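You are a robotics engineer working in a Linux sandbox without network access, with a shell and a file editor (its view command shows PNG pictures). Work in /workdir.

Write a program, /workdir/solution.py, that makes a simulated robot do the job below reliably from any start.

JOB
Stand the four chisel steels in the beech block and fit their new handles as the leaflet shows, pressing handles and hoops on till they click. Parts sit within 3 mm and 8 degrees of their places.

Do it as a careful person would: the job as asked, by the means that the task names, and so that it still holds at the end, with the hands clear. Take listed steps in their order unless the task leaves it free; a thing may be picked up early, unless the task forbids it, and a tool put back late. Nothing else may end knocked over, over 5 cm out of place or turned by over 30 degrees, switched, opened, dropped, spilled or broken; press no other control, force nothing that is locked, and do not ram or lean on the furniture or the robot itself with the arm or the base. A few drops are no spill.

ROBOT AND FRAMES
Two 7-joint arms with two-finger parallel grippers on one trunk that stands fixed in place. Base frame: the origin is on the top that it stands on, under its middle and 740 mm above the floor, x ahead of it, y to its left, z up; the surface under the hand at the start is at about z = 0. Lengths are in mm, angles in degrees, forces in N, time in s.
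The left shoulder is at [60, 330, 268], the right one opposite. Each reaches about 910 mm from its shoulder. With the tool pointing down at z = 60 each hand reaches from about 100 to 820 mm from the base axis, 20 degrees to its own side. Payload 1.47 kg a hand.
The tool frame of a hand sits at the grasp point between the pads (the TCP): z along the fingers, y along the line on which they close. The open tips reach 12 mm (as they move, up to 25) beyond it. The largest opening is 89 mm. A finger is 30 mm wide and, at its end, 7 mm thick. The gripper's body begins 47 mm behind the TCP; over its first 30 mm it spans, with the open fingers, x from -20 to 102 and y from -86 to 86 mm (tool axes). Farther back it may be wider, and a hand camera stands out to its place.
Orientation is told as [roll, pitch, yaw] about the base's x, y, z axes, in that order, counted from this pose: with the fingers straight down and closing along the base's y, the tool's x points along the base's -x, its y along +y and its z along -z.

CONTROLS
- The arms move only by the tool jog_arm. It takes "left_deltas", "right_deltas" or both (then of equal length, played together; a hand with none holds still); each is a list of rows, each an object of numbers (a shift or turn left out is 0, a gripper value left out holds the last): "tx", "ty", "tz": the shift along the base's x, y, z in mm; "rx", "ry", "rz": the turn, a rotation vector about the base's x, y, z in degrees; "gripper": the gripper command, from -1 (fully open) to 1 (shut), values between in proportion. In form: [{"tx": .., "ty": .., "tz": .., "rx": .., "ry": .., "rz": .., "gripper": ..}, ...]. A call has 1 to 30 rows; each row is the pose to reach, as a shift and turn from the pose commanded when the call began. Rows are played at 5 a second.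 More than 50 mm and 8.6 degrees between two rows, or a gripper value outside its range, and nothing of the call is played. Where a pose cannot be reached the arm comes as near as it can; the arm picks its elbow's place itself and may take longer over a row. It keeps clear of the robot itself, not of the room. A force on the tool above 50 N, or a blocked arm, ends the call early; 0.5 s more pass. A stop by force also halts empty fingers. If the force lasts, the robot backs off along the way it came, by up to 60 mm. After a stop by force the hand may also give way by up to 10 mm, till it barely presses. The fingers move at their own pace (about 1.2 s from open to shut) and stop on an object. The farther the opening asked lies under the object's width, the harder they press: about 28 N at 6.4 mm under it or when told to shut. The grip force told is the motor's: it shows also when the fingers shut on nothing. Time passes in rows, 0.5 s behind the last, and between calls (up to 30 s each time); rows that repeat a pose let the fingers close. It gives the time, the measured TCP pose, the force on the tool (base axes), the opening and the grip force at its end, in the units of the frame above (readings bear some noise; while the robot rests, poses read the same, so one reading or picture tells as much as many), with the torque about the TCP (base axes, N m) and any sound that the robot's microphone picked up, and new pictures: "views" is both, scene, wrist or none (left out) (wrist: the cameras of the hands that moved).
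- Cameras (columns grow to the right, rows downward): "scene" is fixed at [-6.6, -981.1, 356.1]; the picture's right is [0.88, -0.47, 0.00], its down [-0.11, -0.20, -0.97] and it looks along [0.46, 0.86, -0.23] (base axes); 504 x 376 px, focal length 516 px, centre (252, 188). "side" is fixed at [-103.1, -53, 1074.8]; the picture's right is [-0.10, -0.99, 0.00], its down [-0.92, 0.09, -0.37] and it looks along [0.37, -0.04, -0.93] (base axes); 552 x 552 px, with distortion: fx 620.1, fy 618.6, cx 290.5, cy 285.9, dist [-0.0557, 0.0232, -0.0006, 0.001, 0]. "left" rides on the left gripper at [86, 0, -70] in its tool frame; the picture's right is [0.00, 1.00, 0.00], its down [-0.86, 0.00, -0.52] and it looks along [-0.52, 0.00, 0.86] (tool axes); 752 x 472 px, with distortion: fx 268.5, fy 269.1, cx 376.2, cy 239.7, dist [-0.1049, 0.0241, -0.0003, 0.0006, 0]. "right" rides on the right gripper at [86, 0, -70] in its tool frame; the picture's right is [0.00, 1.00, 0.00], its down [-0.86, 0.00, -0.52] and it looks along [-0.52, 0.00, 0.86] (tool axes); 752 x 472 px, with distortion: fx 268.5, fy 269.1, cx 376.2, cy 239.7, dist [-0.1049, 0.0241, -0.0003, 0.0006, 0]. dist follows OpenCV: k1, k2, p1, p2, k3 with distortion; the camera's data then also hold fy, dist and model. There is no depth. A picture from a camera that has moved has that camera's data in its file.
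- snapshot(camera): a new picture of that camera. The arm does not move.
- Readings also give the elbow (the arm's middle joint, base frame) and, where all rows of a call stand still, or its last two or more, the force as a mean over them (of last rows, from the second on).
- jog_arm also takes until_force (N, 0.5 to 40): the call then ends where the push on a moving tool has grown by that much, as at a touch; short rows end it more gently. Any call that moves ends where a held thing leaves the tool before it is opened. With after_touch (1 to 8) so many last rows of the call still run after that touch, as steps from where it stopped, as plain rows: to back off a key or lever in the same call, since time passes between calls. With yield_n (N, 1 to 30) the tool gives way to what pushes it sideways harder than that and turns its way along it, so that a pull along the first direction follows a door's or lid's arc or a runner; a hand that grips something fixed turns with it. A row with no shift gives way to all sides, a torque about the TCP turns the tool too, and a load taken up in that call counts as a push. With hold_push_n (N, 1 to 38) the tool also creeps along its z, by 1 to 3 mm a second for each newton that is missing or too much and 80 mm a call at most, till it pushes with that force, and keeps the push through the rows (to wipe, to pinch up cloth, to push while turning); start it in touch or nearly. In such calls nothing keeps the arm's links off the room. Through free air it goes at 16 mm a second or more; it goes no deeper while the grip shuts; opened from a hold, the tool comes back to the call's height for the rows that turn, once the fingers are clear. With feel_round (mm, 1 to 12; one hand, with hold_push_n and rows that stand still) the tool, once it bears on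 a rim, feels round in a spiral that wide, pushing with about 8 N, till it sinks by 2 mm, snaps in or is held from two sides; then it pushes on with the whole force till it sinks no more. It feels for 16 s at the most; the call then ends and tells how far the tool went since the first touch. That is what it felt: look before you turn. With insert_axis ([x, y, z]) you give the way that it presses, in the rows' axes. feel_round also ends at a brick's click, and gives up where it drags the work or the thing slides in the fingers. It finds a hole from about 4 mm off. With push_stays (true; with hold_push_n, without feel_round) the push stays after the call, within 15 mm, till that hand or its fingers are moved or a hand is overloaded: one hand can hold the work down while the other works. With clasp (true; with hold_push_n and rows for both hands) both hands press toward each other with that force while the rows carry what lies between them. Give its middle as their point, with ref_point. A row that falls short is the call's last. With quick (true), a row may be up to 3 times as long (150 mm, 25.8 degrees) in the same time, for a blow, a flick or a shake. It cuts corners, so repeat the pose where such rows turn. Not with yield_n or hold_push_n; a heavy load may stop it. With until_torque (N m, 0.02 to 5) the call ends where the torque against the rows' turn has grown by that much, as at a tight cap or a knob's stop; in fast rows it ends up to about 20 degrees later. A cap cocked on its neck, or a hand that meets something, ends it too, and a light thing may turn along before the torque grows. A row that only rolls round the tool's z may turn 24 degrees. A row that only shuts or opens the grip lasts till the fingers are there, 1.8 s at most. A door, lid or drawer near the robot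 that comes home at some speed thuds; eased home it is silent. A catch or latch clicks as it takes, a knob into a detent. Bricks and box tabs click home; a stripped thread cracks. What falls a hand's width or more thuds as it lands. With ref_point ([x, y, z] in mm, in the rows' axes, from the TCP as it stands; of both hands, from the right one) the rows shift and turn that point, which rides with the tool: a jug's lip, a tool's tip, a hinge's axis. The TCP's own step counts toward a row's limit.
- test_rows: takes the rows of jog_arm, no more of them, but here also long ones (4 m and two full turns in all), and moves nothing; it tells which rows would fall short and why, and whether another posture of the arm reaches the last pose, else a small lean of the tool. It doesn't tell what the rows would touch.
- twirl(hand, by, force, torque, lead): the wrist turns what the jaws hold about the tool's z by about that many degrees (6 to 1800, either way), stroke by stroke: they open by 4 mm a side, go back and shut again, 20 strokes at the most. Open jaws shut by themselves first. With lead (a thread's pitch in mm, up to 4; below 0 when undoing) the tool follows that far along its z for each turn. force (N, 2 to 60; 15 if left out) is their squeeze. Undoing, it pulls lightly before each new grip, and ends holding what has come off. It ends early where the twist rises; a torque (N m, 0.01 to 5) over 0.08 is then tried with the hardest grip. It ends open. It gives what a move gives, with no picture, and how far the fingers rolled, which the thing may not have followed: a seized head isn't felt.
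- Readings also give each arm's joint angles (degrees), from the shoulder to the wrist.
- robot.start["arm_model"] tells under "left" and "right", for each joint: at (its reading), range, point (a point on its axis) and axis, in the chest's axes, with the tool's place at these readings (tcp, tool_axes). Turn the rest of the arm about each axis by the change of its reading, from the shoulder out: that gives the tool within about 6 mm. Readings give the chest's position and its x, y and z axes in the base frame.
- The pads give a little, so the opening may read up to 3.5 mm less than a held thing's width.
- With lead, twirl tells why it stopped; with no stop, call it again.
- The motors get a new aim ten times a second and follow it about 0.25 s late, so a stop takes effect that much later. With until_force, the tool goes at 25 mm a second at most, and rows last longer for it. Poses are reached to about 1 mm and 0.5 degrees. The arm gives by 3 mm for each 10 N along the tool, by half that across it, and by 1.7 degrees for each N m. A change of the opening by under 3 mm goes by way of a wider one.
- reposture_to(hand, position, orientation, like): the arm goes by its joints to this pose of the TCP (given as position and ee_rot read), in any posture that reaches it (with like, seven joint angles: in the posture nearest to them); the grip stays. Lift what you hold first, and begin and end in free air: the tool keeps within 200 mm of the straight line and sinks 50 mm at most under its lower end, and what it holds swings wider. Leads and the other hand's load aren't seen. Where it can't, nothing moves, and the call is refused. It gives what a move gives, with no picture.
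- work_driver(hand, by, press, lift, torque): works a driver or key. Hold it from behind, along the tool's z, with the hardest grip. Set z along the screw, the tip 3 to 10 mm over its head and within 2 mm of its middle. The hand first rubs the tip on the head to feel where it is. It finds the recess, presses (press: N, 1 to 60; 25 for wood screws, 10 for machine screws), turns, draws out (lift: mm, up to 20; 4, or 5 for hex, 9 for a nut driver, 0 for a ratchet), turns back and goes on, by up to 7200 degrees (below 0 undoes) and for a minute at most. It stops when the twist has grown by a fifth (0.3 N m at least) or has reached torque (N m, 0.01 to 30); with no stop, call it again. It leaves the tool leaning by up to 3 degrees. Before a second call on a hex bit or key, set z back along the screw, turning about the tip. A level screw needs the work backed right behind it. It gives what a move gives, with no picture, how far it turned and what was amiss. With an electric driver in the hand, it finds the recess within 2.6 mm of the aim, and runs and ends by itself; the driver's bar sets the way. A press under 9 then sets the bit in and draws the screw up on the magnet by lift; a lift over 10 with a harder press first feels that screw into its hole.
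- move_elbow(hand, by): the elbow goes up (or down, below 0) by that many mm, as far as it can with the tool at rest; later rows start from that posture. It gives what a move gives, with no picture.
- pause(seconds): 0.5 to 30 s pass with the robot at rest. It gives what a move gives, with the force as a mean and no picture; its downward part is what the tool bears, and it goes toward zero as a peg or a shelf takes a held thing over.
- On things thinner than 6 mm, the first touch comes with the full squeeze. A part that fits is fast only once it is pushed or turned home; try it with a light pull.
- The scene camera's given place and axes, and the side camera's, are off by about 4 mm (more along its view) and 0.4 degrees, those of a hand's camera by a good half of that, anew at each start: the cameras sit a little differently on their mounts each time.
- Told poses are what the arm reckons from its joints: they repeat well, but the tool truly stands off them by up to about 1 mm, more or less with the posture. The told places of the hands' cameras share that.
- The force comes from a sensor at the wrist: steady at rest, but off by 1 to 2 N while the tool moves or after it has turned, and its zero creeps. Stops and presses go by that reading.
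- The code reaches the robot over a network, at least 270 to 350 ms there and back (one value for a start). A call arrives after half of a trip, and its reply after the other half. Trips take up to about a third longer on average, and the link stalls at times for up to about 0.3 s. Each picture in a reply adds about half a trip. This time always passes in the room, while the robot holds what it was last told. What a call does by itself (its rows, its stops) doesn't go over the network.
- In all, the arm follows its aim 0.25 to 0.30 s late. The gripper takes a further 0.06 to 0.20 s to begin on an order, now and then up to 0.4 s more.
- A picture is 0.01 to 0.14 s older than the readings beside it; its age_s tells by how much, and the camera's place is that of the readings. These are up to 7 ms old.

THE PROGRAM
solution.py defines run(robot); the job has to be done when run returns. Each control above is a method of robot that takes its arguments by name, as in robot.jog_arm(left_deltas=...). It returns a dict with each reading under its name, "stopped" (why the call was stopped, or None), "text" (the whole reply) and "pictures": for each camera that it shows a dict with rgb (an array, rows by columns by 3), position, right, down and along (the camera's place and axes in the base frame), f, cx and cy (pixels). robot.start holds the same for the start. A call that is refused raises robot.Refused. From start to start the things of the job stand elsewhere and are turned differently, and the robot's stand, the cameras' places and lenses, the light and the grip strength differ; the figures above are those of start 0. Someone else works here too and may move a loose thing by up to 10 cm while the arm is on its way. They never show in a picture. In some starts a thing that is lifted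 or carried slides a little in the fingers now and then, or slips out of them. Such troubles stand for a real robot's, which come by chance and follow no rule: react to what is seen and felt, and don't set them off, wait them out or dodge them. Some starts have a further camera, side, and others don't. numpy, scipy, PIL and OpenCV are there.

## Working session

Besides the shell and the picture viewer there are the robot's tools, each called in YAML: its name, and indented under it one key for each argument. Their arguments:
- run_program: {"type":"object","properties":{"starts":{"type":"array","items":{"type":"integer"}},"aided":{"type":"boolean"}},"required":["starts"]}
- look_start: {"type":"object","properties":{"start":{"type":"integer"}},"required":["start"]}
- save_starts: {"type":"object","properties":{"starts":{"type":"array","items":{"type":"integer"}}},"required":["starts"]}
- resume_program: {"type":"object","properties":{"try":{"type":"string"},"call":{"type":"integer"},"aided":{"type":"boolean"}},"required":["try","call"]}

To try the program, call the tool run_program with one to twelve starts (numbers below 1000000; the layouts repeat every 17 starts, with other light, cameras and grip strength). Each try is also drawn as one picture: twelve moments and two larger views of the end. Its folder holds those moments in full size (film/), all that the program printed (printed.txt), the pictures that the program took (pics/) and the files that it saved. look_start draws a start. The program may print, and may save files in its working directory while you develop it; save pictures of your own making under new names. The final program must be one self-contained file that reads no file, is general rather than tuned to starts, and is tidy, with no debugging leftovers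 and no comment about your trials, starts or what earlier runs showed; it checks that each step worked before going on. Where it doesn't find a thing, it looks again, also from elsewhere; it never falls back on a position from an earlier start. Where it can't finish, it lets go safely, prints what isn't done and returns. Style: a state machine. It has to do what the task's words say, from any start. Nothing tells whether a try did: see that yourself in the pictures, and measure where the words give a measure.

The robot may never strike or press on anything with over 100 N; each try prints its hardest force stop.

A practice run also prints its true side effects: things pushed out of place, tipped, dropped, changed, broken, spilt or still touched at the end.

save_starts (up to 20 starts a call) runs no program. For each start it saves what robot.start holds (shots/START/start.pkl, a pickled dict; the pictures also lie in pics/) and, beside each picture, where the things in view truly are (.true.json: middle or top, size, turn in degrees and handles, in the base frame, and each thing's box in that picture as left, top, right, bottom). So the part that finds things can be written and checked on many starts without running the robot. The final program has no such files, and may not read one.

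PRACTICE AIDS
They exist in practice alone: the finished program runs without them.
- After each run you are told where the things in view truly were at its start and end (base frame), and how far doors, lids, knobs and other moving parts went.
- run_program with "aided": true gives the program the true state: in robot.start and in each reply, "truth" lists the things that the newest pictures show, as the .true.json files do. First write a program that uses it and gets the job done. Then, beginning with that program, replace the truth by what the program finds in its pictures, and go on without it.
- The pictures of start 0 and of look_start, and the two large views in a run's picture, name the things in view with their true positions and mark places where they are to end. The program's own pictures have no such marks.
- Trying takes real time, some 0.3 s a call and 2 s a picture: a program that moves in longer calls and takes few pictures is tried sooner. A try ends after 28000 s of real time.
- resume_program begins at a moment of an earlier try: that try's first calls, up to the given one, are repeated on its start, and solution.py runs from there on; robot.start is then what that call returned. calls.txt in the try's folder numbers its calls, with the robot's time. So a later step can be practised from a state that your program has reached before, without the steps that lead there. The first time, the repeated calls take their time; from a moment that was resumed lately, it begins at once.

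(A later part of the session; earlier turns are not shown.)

```bash
cd /workdir; cat src/f_bench.py src/g_mover.py
```

```text
# ---------------------------------------------------------------- the bench

class Relief:
    """Height map of what stands on the bench."""

    CELL, CORNER, SIZE = 2.0, np.array([-200.0, -900.0]), (500, 900)

    def __init__(self, points, ground=None):
        self.heights = np.zeros(self.SIZE, np.float32) if ground is None else ground.heights.copy()
        np.maximum.at(self.heights, self.cells(points), points[:, 2].astype(np.float32))
        self._widened = {0: self.heights}

    def cells(self, points):
        index = np.round((points[..., :2] - self.CORNER) / self.CELL).astype(int)
        return np.clip(index[..., 0], 0, self.SIZE[0] - 1), np.clip(index[..., 1], 0, self.SIZE[1] - 1)

    def height(self, points, margin=0):
        """The greatest height within a margin round each point."""
        if margin not in self._widened:
            size = 2 * round(margin / self.CELL) + 1
            disc = cv2.getStructuringElement(cv2.MORPH_ELLIPSE, (size, size))
            self._widened[margin] = cv2.dilate(self.heights, disc if size > 3 else None)
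        return self._widened[margin][self.cells(points)]

    def overlap(self, points, margin):
        """How far each set of points reaches below the tops of things within a margin; below 0 when clear."""
        return (self.height(points, margin) - points[..., 2]).max(-1, initial=-np.inf)

    def room(self, points, height):
        """How far each point is from anything that stands taller than a height."""
        open_ground = (self.heights <= height).astype(np.uint8)
        return self.CELL * cv2.distanceTransform(open_ground, cv2.DIST_L2, 5)[self.cells(points)]

    def hides(self, points, eye):
        sight = eye - points
        sight /= length(sight)[..., None]
        probes = points[..., None, :] + np.geomspace(4, 200, 26)[:, None] * sight[..., None, :]
        return ((self.height(probes) > probes[..., 2] + 3) & (probes[..., 2] < eye[..., None, 2])).any(-1)


def slab(xs, ys, height):
    points = np.stack(np.meshgrid(spaced(*xs, 1.4), spaced(*ys, 1.4), [height]), -1)
    return points.reshape(-1, 3)


def post(x, y, radius, height):
    points = slab((-radius, radius), (-radius, radius), height)
    return points[length(points[:, :2]) <= radius + 0.1] + (x, y, 0)


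def robot_and_room():
    """The mast, the arms' feet and the back wall."""
    return np.vstack([post(0, 0, 52, 60), slab((-100, 80), (-31, 31), 110), slab((-100, 20), (-20, 20), 300),
                      slab((-150, -10), (-40, 40), 700), slab((725, 800), (-900, 900), 700)]
                     + [post(60, y, *size) for y in (330, -330) for size in ((67, 14), (50, 200))])


def leaflet(ys):
    """The leaning leaflet, from the middle of the board."""
    points = slab((205, 400), ys, 0.0)
    points[:, 2] = np.minimum(8 + 1.65 * (points[:, 0] - 205), 265)
    return points


def board_fittings():
    """The board with its racks and pegs."""
    return np.vstack([slab((-120, 180), (-390, 390), BOARD_TOP), leaflet((-215, 235)),
                      slab((41, 69), (205, 345), RACK_TOP), slab((121, 149), (205, 345), RACK_TOP)]
                     + [post(x, y, 3, 22) for x, y in grid((-80, -18), (230, 300))]
                     + [post(x, y, 9.5, 18) for x, y in grid((-80, -18), (-230, -300))]
                     + [post(x, y, 3, 48) for x, y in grid((52, 132), (-240, -320))])


def block_top():
    return np.vstack([slab((-48, 48), (-158, 158), 18), slab((-32, 32), (-148, 148), BLOCK_TOP)])


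def unknown_bench():
    """What may stand anywhere on the bench before it has been seen."""
    return np.vstack([slab((100, 725), (-620, 620), 170), leaflet((-420, 420)) + (270, 0, 0),
                      slab((600, 725), (-420, 420), 265)])


LIKELY, SURE = 0.38, 0.52

# Brightness, red over green and green over blue of ash, boxwood, stained wood and walnut,
# which the leaflet puts on the steels from the narrowest to the broadest.
TINT = np.array([[1 / 6, 1, 0], [1 / 6, -1, 1], [1 / 6, 0, -1]])
WOODS = np.array([[2.36, 0.13, 0.26], [2.19, 0.37, 0.46], [2.08, 0.58, 0.07], [2.03, 0.19, 0.12]])


class Bench:
    """What is known of the bench: the block, the board and the parts, and how to find them in pictures."""

    TILE = 48

    def __init__(self):
        self.room = Relief(robot_and_room())
        self.fixed = Relief(unknown_bench(), self.room)
        self.block = self.board = None
        self.parts = []

    def relief(self, without=()):
        points = [part.points for part in self.parts if part not in without]
        return Relief(np.vstack(points + [np.zeros((0, 3))]), self.fixed)

    def settle(self, block, board):
        self.block, self.board = block, board
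        self.fixed = Relief(np.vstack([placed(board, board_fittings()), placed(block, block_top())]), self.room)

    def floor(self, points):
        local = placed(inverse(self.board), points)
        return BOARD_TOP * (np.abs(local[..., :2] - (30, 0)) < (150, 390)).all(-1)

    def tile_offsets(self, step):
        return grid(*[np.arange(0, self.TILE, step) - (self.TILE - step) / 2] * 2)

    def find_block(self, views):
        """Find the block and the board, and calibrate the cameras on them; gives a score."""
        offsets, best, pose = self.tile_offsets(4), -1, None
        fields = {view: view.edge_field(3) for view in views}
        for x, y in grid(np.arange(200, 450, self.TILE), np.arange(-288, 289, self.TILE)):
            poses = shift(x, y) @ turn(z=spaced(-15, 15, 2.5))
            seeing = sorted(views, key=lambda view: -view.sees(placed(poses[6], grid([0], SLOT_Y, [70]))).sum())
            scores = sum(match(view, fields[view], BLOCK, poses, offsets) for view in seeing[:3])
            if scores.max() > best:
                best, (index, offset) = scores.max(), np.unravel_index(scores.argmax(), scores.shape)
                pose = shift(*offsets[offset]) @ poses[index]
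        self.settle(pose, pose)
        self.settle(*calibrate(views, [BLOCK, BOARD], [pose, pose], self.fixed.hides, 9))
        return refine(BLOCK, self.block, views, self.block, [0.1] * 6, self.fixed.hides, 1)[1]

    def best_views(self, part, views, relief, count=4):
        points = part.points[::29]
        shown = np.array([np.mean(view.sees(points) & ~relief.hides(points, view.eye)) for view in views])
        worth = shown * (shown > 0.3) * np.array([view.scale(part.pose) for view in views]) ** 2
        return [views[index] for index in np.argsort(worth)[::-1][:count] if worth[index] > 0]

    def recalibrate(self, views):
        """Calibrate the cameras once more, now also on the parts that stand level."""
        level = [part for part in self.parts if part.upright and part.score > SURE and not part.kind.is_steel]
        block, board, *poses = calibrate(views, [BLOCK, BOARD] + [part.kind.shape for part in level],
                                         [self.block, self.board] + [part.pose for part in level],
                                         self.fixed.hides, 4)
        self.settle(block, board)
        for part, pose in zip(level, poses):
            part.pose = pose

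    def level_rest(self, part):
        """The pose in which a part would stand or lie level, and how it could stray from that; None if it is far off."""
        kind, middle, tilt = part.kind, part.middle, lean(part.pose)
        along, floor = turn(z=heading(part.pose[:3, 2])) @ turn(y=tilt), self.fixed.height(middle)
        if kind.is_steel:
            face = 180 * (part.pose[2, 0] > 0)
            if tilt > 45 and abs(part.pose[2, 1]) < 0.3:
                return shift(*origin(part.pose)) @ along @ turn(z=face), along, [3, 3, 3, 3, 3, 0.5]
        elif min(tilt, 180 - tilt) < 12 and abs(middle[2] - kind.height / 2 - floor) < 5:
            pose = shift(*middle[:2], floor + kind.height / 2) @ turn(y=180 * (tilt > 90)) @ shift(z=-kind.height / 2)
            return pose, np.eye(4), [3, 3, 0.1, 0.01, 0.01, 0.01]
        return None

    def fit(self, part, views, relief, reach=6.0):
        """Correct a loose part's pose, and which way round it is, from pictures."""
        kind, frame, fits = part.kind, shift(*part.middle), []
        for pose in part.look_alikes():
            spread = [4, 4, 4] + [12 if kind.is_ring else 8] * 3
            fitted = Part(kind, *refine(kind.shape, pose, views, frame, spread, relief.hides, reach))
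            rest = self.level_rest(fitted)
            if rest:
                pose, axes, spread = rest
                pose, score = refine(kind.shape, pose, views, frame @ axes, spread, relief.hides, 3)
                if score > fitted.score - 0.07:
                    fitted = Part(kind, pose, score + 0.02)
            fits.append(fitted)
            if len(fits) == 1 and fitted.score < LIKELY - 0.15:
                break
        best = max(fits, key=lambda fitted: fitted.score)
        part.pose, part.score = best.pose, best.score
        if not kind.is_steel and 1 < lean(part.pose) < 179:
            part.pose = shift(*origin(part.pose)) @ turn(z=heading(part.pose[:3, 2])) @ turn(y=lean(part.pose))
        return part.score

    def shows(self, part, views):
        """False where a part should show in the pictures and doesn't."""
        relief = self.relief([part])
        views = self.best_views(part, views, relief)
        spread = [1.5, 1.5, 1.5, 2, 2, 2]
        return not views or refine(part.kind.shape, part.pose, views, shift(*part.middle), spread,
                                   relief.hides, 3)[1] > LIKELY - 0.08

    def could_rest(self, part, slack):
        """Whether a part lies on the bench, neither in the air nor deep in something."""
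        points = part.points[::5]
        gaps = points[:, 2] - self.fixed.height(points)
        buried = np.mean(gaps < -slack) > 0.15 or part.middle[2] < self.fixed.height(part.middle, 6) - slack
        return gaps.min() < slack and not buried

    def missing(self):
        """How many parts of each kind have not been found."""
        wanted = collections.Counter({HANDLE: 4, FERRULE: 4, **dict.fromkeys(STEELS[::-1], 1), HOOP: 4})
        return wanted - collections.Counter(part.kind for part in self.parts)

    def find_racked(self, views):
        """Add the steels that stand in the racks."""
        for kind, (x, y) in zip(STEELS, RACK_SLOTS):
            part = Part(kind, self.board @ shift(x, y, RACK_FOOT))
            seeing = self.best_views(part, views, self.fixed)
            if kind in self.missing() and seeing and self.fit(part, seeing, self.fixed, 3) > LIKELY:
                self.parts.append(part)

    def sort_handles(self):
        """Tell by their colours which chisel each loose handle belongs on."""
        handles = [part for part in self.parts if part.kind is HANDLE]

        def misfit(sizes):
            errors = np.array([part.colour for part in handles]) @ TINT - WOODS[list(sizes)]
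            taken = any(part.fitted and part.size != size for part, size in zip(handles, sizes))
            return np.square(errors - errors.sum(0) / (len(handles) + 2)).sum() + 100 * taken

        if handles:
            for part, size in zip(handles, min(itertools.permutations(range(4), len(handles)), key=misfit)):
                part.size = size

    def glance(self, views, fields, tile):
        """The views that show a tile best, their weights, and the edges and warmth that they show there."""
        spots = np.c_[tile + self.tile_offsets(3), np.zeros(256)]
        spots[:, 2] = self.floor(spots) + 8
        weights = np.array([view.sees(spots) * (300 / length(spots - view.eye)) ** 4 for view in views])
        order = np.argsort(-weights.mean(1))[:6]
        weights = np.array([weights[index] * ~self.fixed.hides(spots, views[index].eye) for index in order])
        best = np.argsort(-weights.mean(1))[:4]
        views, weights = [views[index] for index in order[best]], weights[best]
        weights *= (self.fixed.height(spots) < 30) / (weights.sum(0) + 0.1)
        edges, warmth = 0, 0
        for view, weight in zip(views, weights):
            pixels = view.project(spots)
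            levels = LOG_LEVELS[sample(view.rgb, pixels)]
            edges += weight * length(sample(fields[view], pixels))
            warmth += weight * (levels[:, 0] - levels[:, 2])
        return views, weights, edges, warmth

    def search(self, views, xs, ys):
        """Look for the missing parts in the racks and in an area, and add what is found."""
        self.find_racked(views)
        axes = [np.arange(low, high + self.TILE, self.TILE) for low, high in (xs, ys)]
        known = [(BLOCK, self.block), (BOARD, self.board)] + [(part.kind.shape, part.pose) for part in self.parts]
        for view, (shape, pose) in itertools.product(views, known):
            view.explain(shape, pose, self.fixed.hides)
        fields = {view: view.edge_field(1.5) for view in views}
        glances = [self.glance(views, fields, tile) for tile in grid(*axes)]
        edges, warmth = (np.block([[glances[row * len(axes[1]) + column][item].reshape(16, 16)
                                    for column in range(len(axes[1]))] for row in range(len(axes[0]))])
                         for item in (2, 3))
        edges, warmth = cv2.blur(edges, (13, 13)), cv2.blur(warmth, (5, 5))
        for kind, count in self.missing().items():
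            promising = (edges > (0.11 if kind.is_steel else 0.2)) & kind.has_warmth(warmth)
            promising = promising.reshape(len(axes[0]), 16, len(axes[1]), 16).swapaxes(1, 2).reshape(-1, 256)
            if kind.is_steel:
                promising &= grid(range(16), range(16)).sum(1) % 2 == 0
            fields = {view: view.edge_field(1.5) for view in views}
            hits = [hit for tile, glance, cells in zip(grid(*axes), glances, promising) if cells.any()
                    for hit in self.scan(kind, tile, *glance[:2], fields, cells)]
            for part in self.confirm(hits, views, count):
                self.parts.append(part)
                for view in views:
                    view.explain(kind.shape, part.pose, self.fixed.hides)
        for view in views:
            view.unexplained[:] = 1
        self.sort_handles()

    def confirm(self, hits, views, count):
        """Fit the likeliest hits closely, until there are enough good ones."""
        relief, good, tries = self.relief(), [], 0
        for part in distinct(hits, 9, 30):
            if tries == 44 or sum(other.score > SURE for other in good) >= count:
                break
            if self.could_rest(part, 8) and not any(part.meets(other) for other in self.parts + good
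                                                    if other.score > SURE):
                tries += 1
                seeing = self.best_views(part, views, relief)
                if len(seeing) > 1 and self.fit(part, seeing, relief) > LIKELY and self.could_rest(part, 5):
                    part.read_colour(seeing)
                    if part.kind.has_warmth(part.colour[0] - part.colour[2]):
                        good.append(part)
        kept = []
        for part in distinct(good, 9):
            if len(kept) < count and not any(part.meets(other) for other in self.parts + kept):
                kept.append(part)
        return kept

    def scan(self, kind, tile, views, weights, fields, cells):
        """The best matches of a kind in some cells of a tile."""
        reach = (kind.height + self.TILE) / 2 + 6
        floors = np.unique(self.floor(np.c_[tile + grid(*[(-reach, 0, reach)] * 2), np.zeros(9)]))
        poses, offsets = shift(*tile) @ kind.rest_poses(floors), self.tile_offsets(3)[cells]
        scores = np.zeros((len(poses), len(offsets)))
        for view, weight in zip(views, weights[:, cells]):
            if weight.max() > 0.12:
                scores += weight * match(view, fields[view], kind.shape, poses, offsets)
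        hits = []
        for group in (lean(poses) < 1, lean(poses) > 1):
            alike = scores * group[:, None]
            hits += [Part(kind, shift(*offsets[cell]) @ poses[alike[:, cell].argmax()], alike[:, cell].max())
                     for cell in np.argsort(-alike.max(0))[:24] if group.any()]
        return distinct(hits, 9, 30)


def distinct(parts, distance, angle=180):
    """The parts by falling score, without those that lie near a better one and lean like it."""
    parts = sorted(parts, key=lambda part: -part.score)
    middles, leans = np.array([part.middle for part in parts]), np.array([lean(part.pose) for part in parts])
    kept = []
    for index, middle in enumerate(middles):
        if ((length(middles[kept] - middle) > distance) | (np.abs(leans[kept] - leans[index]) > angle)).all():
            kept.append(index)
    return [parts[index] for index in kept]


# ---------------------------------------------------------------- moving

TRAVEL_HEIGHT, TRAVEL_MARGIN = 150, 18


def upper_hull(heights):
    """The lowest concave curve that passes over evenly spaced heights."""
    heights = heights.copy()
    for first in range(len(heights) - 2):
        slope = ((heights[first + 1:] - heights[first]) / np.arange(1, len(heights) - first)).max()
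        heights[first + 1] = heights[first] + slope
    return heights


def between(first, second, step=45.0, angle=8.0):
    """Poses along the straight way from one pose (left out) to another."""
    offset, vector = origin(second) - origin(first), rotation_vector(second @ inverse(first))
    count = max(1, int(np.ceil(max(length(offset) / step, length(vector) / angle))))
    share = np.arange(1, count + 1)[:, None] / count
    return shift(*(share * offset + origin(first)).T) @ turn(*(share * vector).T) @ shift(*-origin(first)) @ first


def raised(pose, height):
    return shift(z=height) @ pose


class Mover:
    """Drives the robot and keeps the arms' readings up to date."""

    def __init__(self, robot):
        self.robot = robot
        self.arms = [Arm(name, robot.start) for name in ("left", "right")]
        self.clicks = 0

    def call(self, control, **arguments):
        try:
            reply = getattr(self.robot, control)(**arguments)
        except self.robot.Refused as refusal:
            raise Setback(f"{control} was refused: {refusal}") from refusal
        for arm in self.arms:
            arm.read(reply)
        self.clicks += "snap" in reply["text"]
        return reply

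    @staticmethod
    def rows(start, poses, opening=None):
        steps = np.c_[origin(poses) - origin(start), rotation_vector(poses @ inverse(start))]
        grip = {} if opening is None else {"gripper": float(np.clip(1 - opening / 44.5, -1, 1))}
        return [dict(zip(("tx", "ty", "tz", "rx", "ry", "rz"), step), **grip) for step in steps.tolist()]

    def jog(self, arm, poses, opening=None, **options):
        """One call along a few poses; gives the reply, also where it ended early."""
        return self.call("jog_arm", **{arm.name + "_deltas": self.rows(arm.tool, poses, opening)}, **options)

    def follow(self, arm, poses, opening=None, look=False):
        """Go through free air along any number of poses; with look, gives a view from the last."""
        poses = np.concatenate([poses, poses[[-1, -1]]])
        while len(poses):
            turned = length(rotation_vector(poses[:30] @ inverse(arm.tool))) > 160
            count = turned.argmax() if turned.any() else len(turned)
            batch, poses = poses[:count], poses[count:]
            reply = self.jog(arm, batch, opening, views="wrist" if look and not len(poses) else "none")
            if reply["stopped"]:
                raise Setback(f"the {arm.name} arm was stopped: {reply['stopped']}")
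            miss = inverse(batch[-1]) @ arm.tool
            if length(origin(miss)) > 4 or length(rotation_vector(miss)) > 2:
                raise Setback(f"the {arm.name} arm fell short of its goal")
        return View(reply["pictures"][arm.name], arm) if look else None

    def slide(self, arm, goal, opening=None, look=False, step=30.0):
        return self.follow(arm, between(arm.tool, goal, step), opening, look)

    def grip(self, arm, opening):
        reply = self.jog(arm, np.array([arm.tool] * 3), opening, views="none")
        if reply["stopped"]:
            raise Setback(f"the {arm.name} fingers were stopped: {reply['stopped']}")

    def press(self, arm, goal, force):
        """Go slowly to a pose, or until the push has grown by a force; gives the way that is left."""
        poses = between(arm.tool, goal, max(2.5, length(origin(goal) - origin(arm.tool)) / 27))
        self.jog(arm, np.concatenate([poses, poses[-1:]]), until_force=force, views="none")
        return length(origin(goal) - origin(arm.tool))

    def route(self, arm, goal, relief):
        """Poses that lead up, over what is in the way, and down to the goal."""
        start, end = arm.polar(arm.tool[None], arm.joints[6])[0], arm.polar(goal[None])[0]
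        share = np.linspace(0, 1, 41)
        hand = np.vstack([points[::3] for points in hand_points(89)] + [arm.load[::9]])
        for bulge in (0, 40, -40, 90, -90, 160):
            polar = start + share[:, None] * (end - start)
            polar[:, 1] += bulge * np.sin(np.pi * share)
            needed = polar[:, 2] + relief.overlap(placed(arm.tools_at(polar), hand), TRAVEL_MARGIN) + 14
            far = length(origin(goal) - origin(arm.tool)) > 150
            polar[:, 2] = upper_hull(np.maximum(polar[:, 2], np.maximum(needed, far * TRAVEL_HEIGHT)))
            tools = arm.tools_at(polar)
            joints, strain = arm.postures(tools[4:-4:2], arm.joints[6] * (1 - share[4:-4:2]))
            if np.isfinite(strain).all() and (relief.overlap(arm.link_points(joints), 12) < -9).all():
                steps = np.maximum(length(np.diff(origin(tools), axis=0)) / 44,
                                   length(rotation_vector(tools[1:] @ inverse(tools[:-1]))) / 7.5)
                spent = np.r_[0, np.cumsum(steps + 1e-6)]
                stops = spaced(0, spent[-1], 1)[1:]
                across = arm.tools_at(np.stack([np.interp(stops, spent, column) for column in polar.T], 1))
                up = [between(arm.tool, tools[0]), tools[:1]] if polar[0, 2] > start[2] + 1 else []
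                down = [tools[-1:], between(tools[-1], goal, 30)] if polar[-1, 2] > end[2] + 1 else []
                return np.concatenate(up + [across] + down)
        raise Setback(f"no way found for the {arm.name} arm")

    def travel(self, arm, goal, relief, opening=None, look=False):
        """Bring one arm to a pose, with the other one out of the way."""
        for other in self.arms:
            if other is not arm:
                self.park(other, relief)
        view = self.follow(arm, self.route(arm, goal, relief), opening, look)
        self.lift_elbow(arm)
        return view

    def lift_elbow(self, arm):
        """Bring a sagging elbow up to where the planner reckons with it."""
        planned, strain = arm.postures(arm.tool[None], arm.joints[6])
        elbows = arm.forward(np.array([planned[0], arm.joints]))[1][:, 3, 2]
        if np.isfinite(strain[0]) and elbows[0] - elbows[1] > 20:
            self.call("move_elbow", hand=arm.name, by=float(elbows[0] - elbows[1]))

    def park(self, arm, relief):
        spot = arm.tools_at(np.array([[58.0 * arm.side, 370, 400, 0, 0, 110 * arm.side]]))[0]
        if length(origin(spot) - origin(arm.tool)) > 20:
            self.follow(arm, self.route(arm, spot, relief))
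```

```bash
cd /workdir; cat src/h_plan.py
```

```text
# ---------------------------------------------------------------- planning

HOVER, LOOKING_HEIGHT, TIP_CLEARANCE, EASY = 22, 140, 2.2, 8
SPINS = np.arange(0, 360, 15)
CAMERA = np.array([[86.0, 0.0, -70.0]])

Move = collections.namedtuple("Move", "cost part arm pick grasp width opening goal fits")


def radius_by_height(points):
    """The outline that points sweep out round the z axis, as a function of height."""
    radii = np.zeros(1000)
    np.maximum.at(radii, np.round(points[:, 2]).astype(int) + 500, length(points[:, :2]))
    radii = np.maximum(radii, np.minimum(np.roll(radii, 1), np.roll(radii, -1)))
    return lambda heights: radii[np.round(heights).astype(int) + 500]


class Hold:
    """The ways to hold a part by one stretch of it: tool poses in its frame, before any roll about its axis."""

    def __init__(self, kind, low, high, width, is_round):
        self.width, self.rolls = width, SPINS if is_round else (-8, 0, 8, 172, 180, 188)
        half, tip, step = (high - low) / 2, fingertip(width), 2.5 if kind is HANDLE else 1.25
        tilt, aside, depth = grid(SPINS, spaced(-12 - half, 12 + half, 2 * step), spaced(-half, half + 14, step)).T
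        tools = shift(z=low + half) @ turn(y=tilt) @ POINTING_DOWN @ shift(aside, 0, depth - tip)
        x, _, z = np.moveaxis(placed(inverse(tools), spaced(low, high, 1)[:, None] * UP), -1, 0)
        inside = np.minimum(15 - np.abs(x), np.minimum(tip - z, z - tip + 36))
        borne = np.clip(inside / 4 + 0.5, 0, 1).mean(1) * 2 * half
        faces = placed(tools, grid(spaced(-17, 17, 4), [width / 2], spaced(tip - 66, tip + 2, 4)))

        def clear_of(points, slack):
            return (length(faces[..., :2]) + slack > radius_by_height(points)(faces[..., 2])).all(1)

        keep = (borne > (4.5 if kind.is_ring else 7)) & clear_of(kind.points, 0.7)
        below = [other.points + (other.seat - kind.seat) * UP for other in build(3) if other.seat < kind.seat]
        self.tools, self.tilt = tools[keep], tilt[keep]
        self.suits_seat = clear_of(np.vstack(below + [0 * UP]), 0)[keep]
        self.cost = (2 * min(2 * half, 20) / borne[keep].clip(0, 20) - 2
                     + 0.1 * (8 - inside[keep].clip(0, 8).mean(1)) + (aside[keep] / 40) ** 2)
        self.lever = abs(low + half - 0.45 * kind.height)
        self.corners = grid((-15, 15), (-width / 2 - 8, width / 2 + 8), [tip])


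@functools.cache
def holds_of(kind):
    return [Hold(kind, *stretch) for stretch in kind.holds]


def tilt_cost(tools):
    """What it costs to hold the tool off the vertical, and to close it along a slope."""
    tilt, slope = 180 - lean(tools), np.degrees(np.arcsin(np.abs(tools[..., 2, 1]).clip(0, 1)))
    return np.where((tilt < 68) & (slope < 22), (tilt / 45) ** 4 + tilt / 25 + (slope / 12) ** 2, np.inf)


def crowding(tools, width, opening, others, everything):
    """0 where the hand has room to spare round a part, more where it is tight, infinite where it would touch."""
    pads, knuckles, body = hand_points(round(opening))
    pads = np.vstack([pads, hand_points(round(width))[0][::2]])
    cost = np.zeros(len(tools))
    for points, relief, margin, above, wish in ((pads, others, 2, TIP_CLEARANCE, 6), (body, everything, 8, 7, 16),
                                                (knuckles, others, 6, 5, 12)):
        free = np.isfinite(cost)
        points = placed(tools[free], points)
        tight = relief.overlap(points, wish) > 0
        cost[free] += np.where(relief.overlap(points, margin) < -above, tight, np.inf)
    return cost


def reach_cost(arm, tools, relief):
    """The strain of holding the tool at some poses and a hand's width over them."""
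    joints, strain = arm.postures(np.concatenate([tools, raised(tools, 80)]))
    strain[relief.overlap(arm.link_points(joints), 12) > -9] = np.inf
    return strain.reshape(2, -1).max(0)


def clear_above(tools, relief, floor=0):
    """Tool poses, raised as far as it takes to keep the open hand well over the relief and over a height."""
    points = placed(tools, np.vstack([points[::3] for points in hand_points(89)]))
    rise = np.maximum(relief.overlap(points, 20) + 20, floor - points[..., 2].min(-1))
    return raised(tools, np.maximum(rise, 0))


class Planner:
    """Chooses viewpoints, grasps and places to set things down."""

    def __init__(self, bench, arms):
        self.bench, self.arms = bench, arms

    def nearest_arm(self, point):
        return min(self.arms, key=lambda arm: length(point - arm.shoulder))

    def viewpoint(self, points, arm, earlier=()):
        """A tool pose from which the arm's camera shows some points well, and from another side than before."""
        relief, middle = self.bench.relief(), points.mean(0)
        yaw, pitch, aside = grid(SPINS[::2], (-20, 0, 25), (-50, 0, 50)).T
        tools = shift(*middle) @ turn(z=yaw) @ turn(y=pitch) @ POINTING_DOWN @ shift(-aside, 0, -100)
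        tools = clear_above(tools, relief, LOOKING_HEIGHT)
        eyes = placed(tools, CAMERA)
        around = self.bench.relief([part for part in self.bench.parts if length(part.middle - middle) < 15])
        shown = ~around.hides(points[::len(points) // 30 + 1], eyes)
        x, _, z = (placed(inverse(tools), middle[None]) - CAMERA)[:, 0].T
        sights = (eyes[:, 0] - middle) / length(eyes[:, 0] - middle)[:, None]
        cost = (6 * (1 - shown.mean(1)) + length(eyes[:, 0] - middle) / 60 + reach_cost(arm, tools, relief)
                + ((np.degrees(np.arctan2(-x, z)) - 25) / 25) ** 2 + ((sights[:, 2] - 0.85) / 0.15) ** 2
                + self.spin_cost(arm, tools, arm.tool[None]))
        for view in earlier:
            cost += 12 * np.maximum(0, sights @ (view.eye - middle) / length(view.eye - middle) - 0.7)
        if not np.isfinite(cost.min()):
            raise Setback("no viewpoint is within reach")
        return tools[cost.argmin()]

    @staticmethod
    def spin_cost(arm, tools, before):
        return np.abs(arm.polar(tools)[:, 5] - arm.polar(before)[:, 5]) / 400

    def picks(self, part, attitude, fitting, others):
        """Grasps with room where a part is, that suit the attitude in which it is to be let go.

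        Gives rows of (cost, tool pose, grasp, width, opening, how far the part has to fall in the end).
        """
        kind, everything, rows = part.kind, Relief(part.points, others), []
        foot = placed(attitude, kind.points)[:, 2].min()
        for hold in holds_of(kind):
            fall = np.maximum(0, foot + TIP_CLEARANCE + 0.1 - placed(attitude @ hold.tools, hold.corners)[..., 2].min(1))
            ending = np.where(hold.suits_seat, 0, np.inf) if fitting else np.where(fall < 13, fall / 4, np.inf)
            base = hold.cost + ending + tilt_cost(attitude @ hold.tools) + hold.lever * lean(part.pose) / 5000
            usable = np.flatnonzero(np.isfinite(base))
            for roll, spare in itertools.product(hold.rolls, (16, 9)):
                rolled = turn(z=roll) @ hold.tools[usable]
                tools = part.pose @ rolled
                cost = base[usable] + tilt_cost(tools) + (spare < 10) * 1.2
                cost += kind.is_steel * abs(np.sin(np.radians(roll)))
                cost[others.overlap(placed(tools, hold.corners), 0) > -TIP_CLEARANCE] = np.inf
                for tilt in np.unique(hold.tilt[usable][np.isfinite(cost)]):
                    group = np.flatnonzero(np.isfinite(cost) & (hold.tilt[usable] == tilt))
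                    group = group[np.argsort(cost[group])]
                    group = np.r_[group[:3], group[3::len(group) // 14 + 1]]
                    total = cost[group] + crowding(tools[group], hold.width, hold.width + spare, others, everything)
                    best = group[total.argmin()]
                    grasp = rolled[best] if kind.is_steel else hold.tools[usable[best]]
                    rows.append((total.min(), tools[best], grasp, hold.width, hold.width + spare,
                                 0 if fitting else fall[usable[best]]))
        return sorted((row for row in rows if np.isfinite(row[0])), key=lambda row: row[0])

    def best_move(self, part, goals, goal_costs, favourite, stack=None):
        """The best way to bring a part to one of some goal poses that lean alike, or None.

        stack: the parts that it is fitted onto; None where it is only set down.
        """
        fits = stack is not None
        others, beside = self.bench.relief([part]), self.bench.relief([part] + (stack or []))
        picks = self.picks(part, goals[0], fits, others) if np.isfinite(goal_costs).any() else []
        if not picks:
            return None
        costs, tools = (np.array([row[item] for row in picks]) for item in (0, 1))
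        ranked = [(cost, arm, row) for arm in self.arms
                  for cost, row in zip(costs + reach_cost(arm, tools, others) + (arm is not favourite)
                                       + self.spin_cost(arm, tools, arm.tool[None]), picks) if np.isfinite(cost)]
        standing = placed(goals[::len(SPINS)], part.kind.points).reshape(-1, 3)
        everything, best = Relief(standing, others) if lean(goals[0]) < 8 else others, None
        for cost, arm, (_, pick, grasp, width, opening, fall) in sorted(ranked, key=lambda item: item[0])[:120]:
            if best and cost + goal_costs.min() > best.cost - 0.4:
                break
            tools = raised(goals, fall) @ grasp
            total = goal_costs + crowding(tools, width, opening, beside, everything)
            free = np.argsort(total)[:min(48, np.isfinite(total).sum())]
            if len(free):
                total = (cost + total[free] + reach_cost(arm, tools[free], others)
                         + self.spin_cost(arm, tools[free], pick[None]))
                if total.min() < (best.cost if best else np.inf):
                    goal = raised(goals[free[total.argmin()]], fall)
                    best = Move(total.min(), part, arm, pick, grasp, width, opening, goal, fits)
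        return best

    def fitting(self, part, seat, stack, arm):
        """The best way to fit a part at a seat; a steel is to show its bevel to the robot."""
        spins = np.array([0, 180]) if part.kind.is_steel else SPINS
        return self.best_move(part, seat @ turn(z=spins), spins * part.kind.is_steel / 10, arm, stack)

    def free_spots(self, part, relief):
        """Level places on the board with room round them, and what they cost."""
        spots = placed(self.bench.board, grid(np.arange(-95, 156, 10), np.arange(-360, 361, 10), [BOARD_TOP]))
        near, tall = relief.room(spots, BOARD_TOP + 1), relief.room(spots, 40)
        costs = (np.maximum(0, 50 - near) / 10 + np.maximum(0, 100 - tall) / 40 + length(spots - part.middle) / 400
                 + 3 * (length(spots - part.middle) < 50))
        chosen = []
        for index in np.argsort(costs):
            if near[index] > 28 and len(chosen) < 10 and (length(spots[chosen] - spots[index]) > 50).all():
                chosen.append(index)
        return spots[chosen], costs[chosen]

    def parking(self, part, attitude, arm):
        """The best way to set a part down on a free spot; laid down, it must leave room for a slanting grasp."""
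        relief, kind = self.bench.relief([part]), part.kind
        spots, costs = self.free_spots(part, relief)
        attitude = attitude @ shift(z=-kind.height / 2)
        attitude = raised(attitude, -placed(attitude, kind.points)[:, 2].min())
        goals = (shift(*spots.T)[:, None] @ turn(z=SPINS) @ attitude).reshape(-1, 4, 4)
        points, costs = placed(goals, kind.points[::23]), np.repeat(costs, len(SPINS))
        costs[(relief.overlap(points, 12) > 1) | (self.bench.floor(points) == 0).any(1)] = np.inf
        if len(goals) and lean(attitude) > 45:
            low, high, width, _ = kind.holds[0]
            tools = (shift(*placed(goals, (low + high) / 2 * UP[None])[:, 0, :2].T, BOARD_TOP + 34)
                     @ turn(z=heading(goals[:, :3, 2])) @ turn(y=45) @ POINTING_DOWN)
            costs += crowding(tools, width, width + 16, relief, relief)
            costs += np.min([reach_cost(each, tools, relief) for each in self.arms], axis=0)
        return self.best_move(part, goals, costs, arm) if len(goals) else None

    def direct(self, part, seat, stack, arm):
        """The best way to fit a part, or to set it down so that it can be fitted; its cost includes what follows."""
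        kind, options = part.kind, []
        if part.upright or kind is not HOOP:
            options.append((self.fitting(part, seat, stack, arm), 0))
        if not (options and options[0][0] and options[0][0].cost < EASY):
            lying = turn(y=kind.lying[0])
            if kind.is_steel:
                options += [(self.parking(part, lying @ turn(z=face), arm), 9) for face in (0, 180)]
            else:
                options.append((self.parking(part, np.eye(4), arm), 4))
                if lean(part.pose) > 60:
                    options += [(self.parking(part, side, arm), 9 + 9 * kind.is_ring) for side in (lying, inverse(lying))]
        return cheapest(move._replace(cost=move.cost + later) for move, later in options if move)

    def next_move(self, part, seat, stack, arm):
        """The best next move toward fitting a part; that may be to put a neighbour out of the way."""
        options = [self.direct(part, seat, stack, arm)]
        if not options[0] or options[0].cost > 2 * EASY:
            points = part.points[::5]
            gaps = {other: length(points - other.middle).min() for other in self.bench.parts
                    if other is not part and not other.fitted and not other.kind.is_steel}
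            for other in sorted((other for other in gaps if gaps[other] < 130), key=gaps.get)[:3]:
                self.bench.parts.remove(other)
                freed = self.direct(part, seat, stack, arm)
                self.bench.parts.append(other)
                attitude = turn(y=other.kind.lying[0] * (lean(other.pose) > 60))
                aside = freed and self.parking(other, attitude, self.nearest_arm(other.middle))
                options.append(aside and aside._replace(cost=aside.cost + freed.cost + 2))
        return cheapest(options)


def cheapest(moves):
    return min(filter(None, moves), key=lambda move: move.cost, default=None)
```

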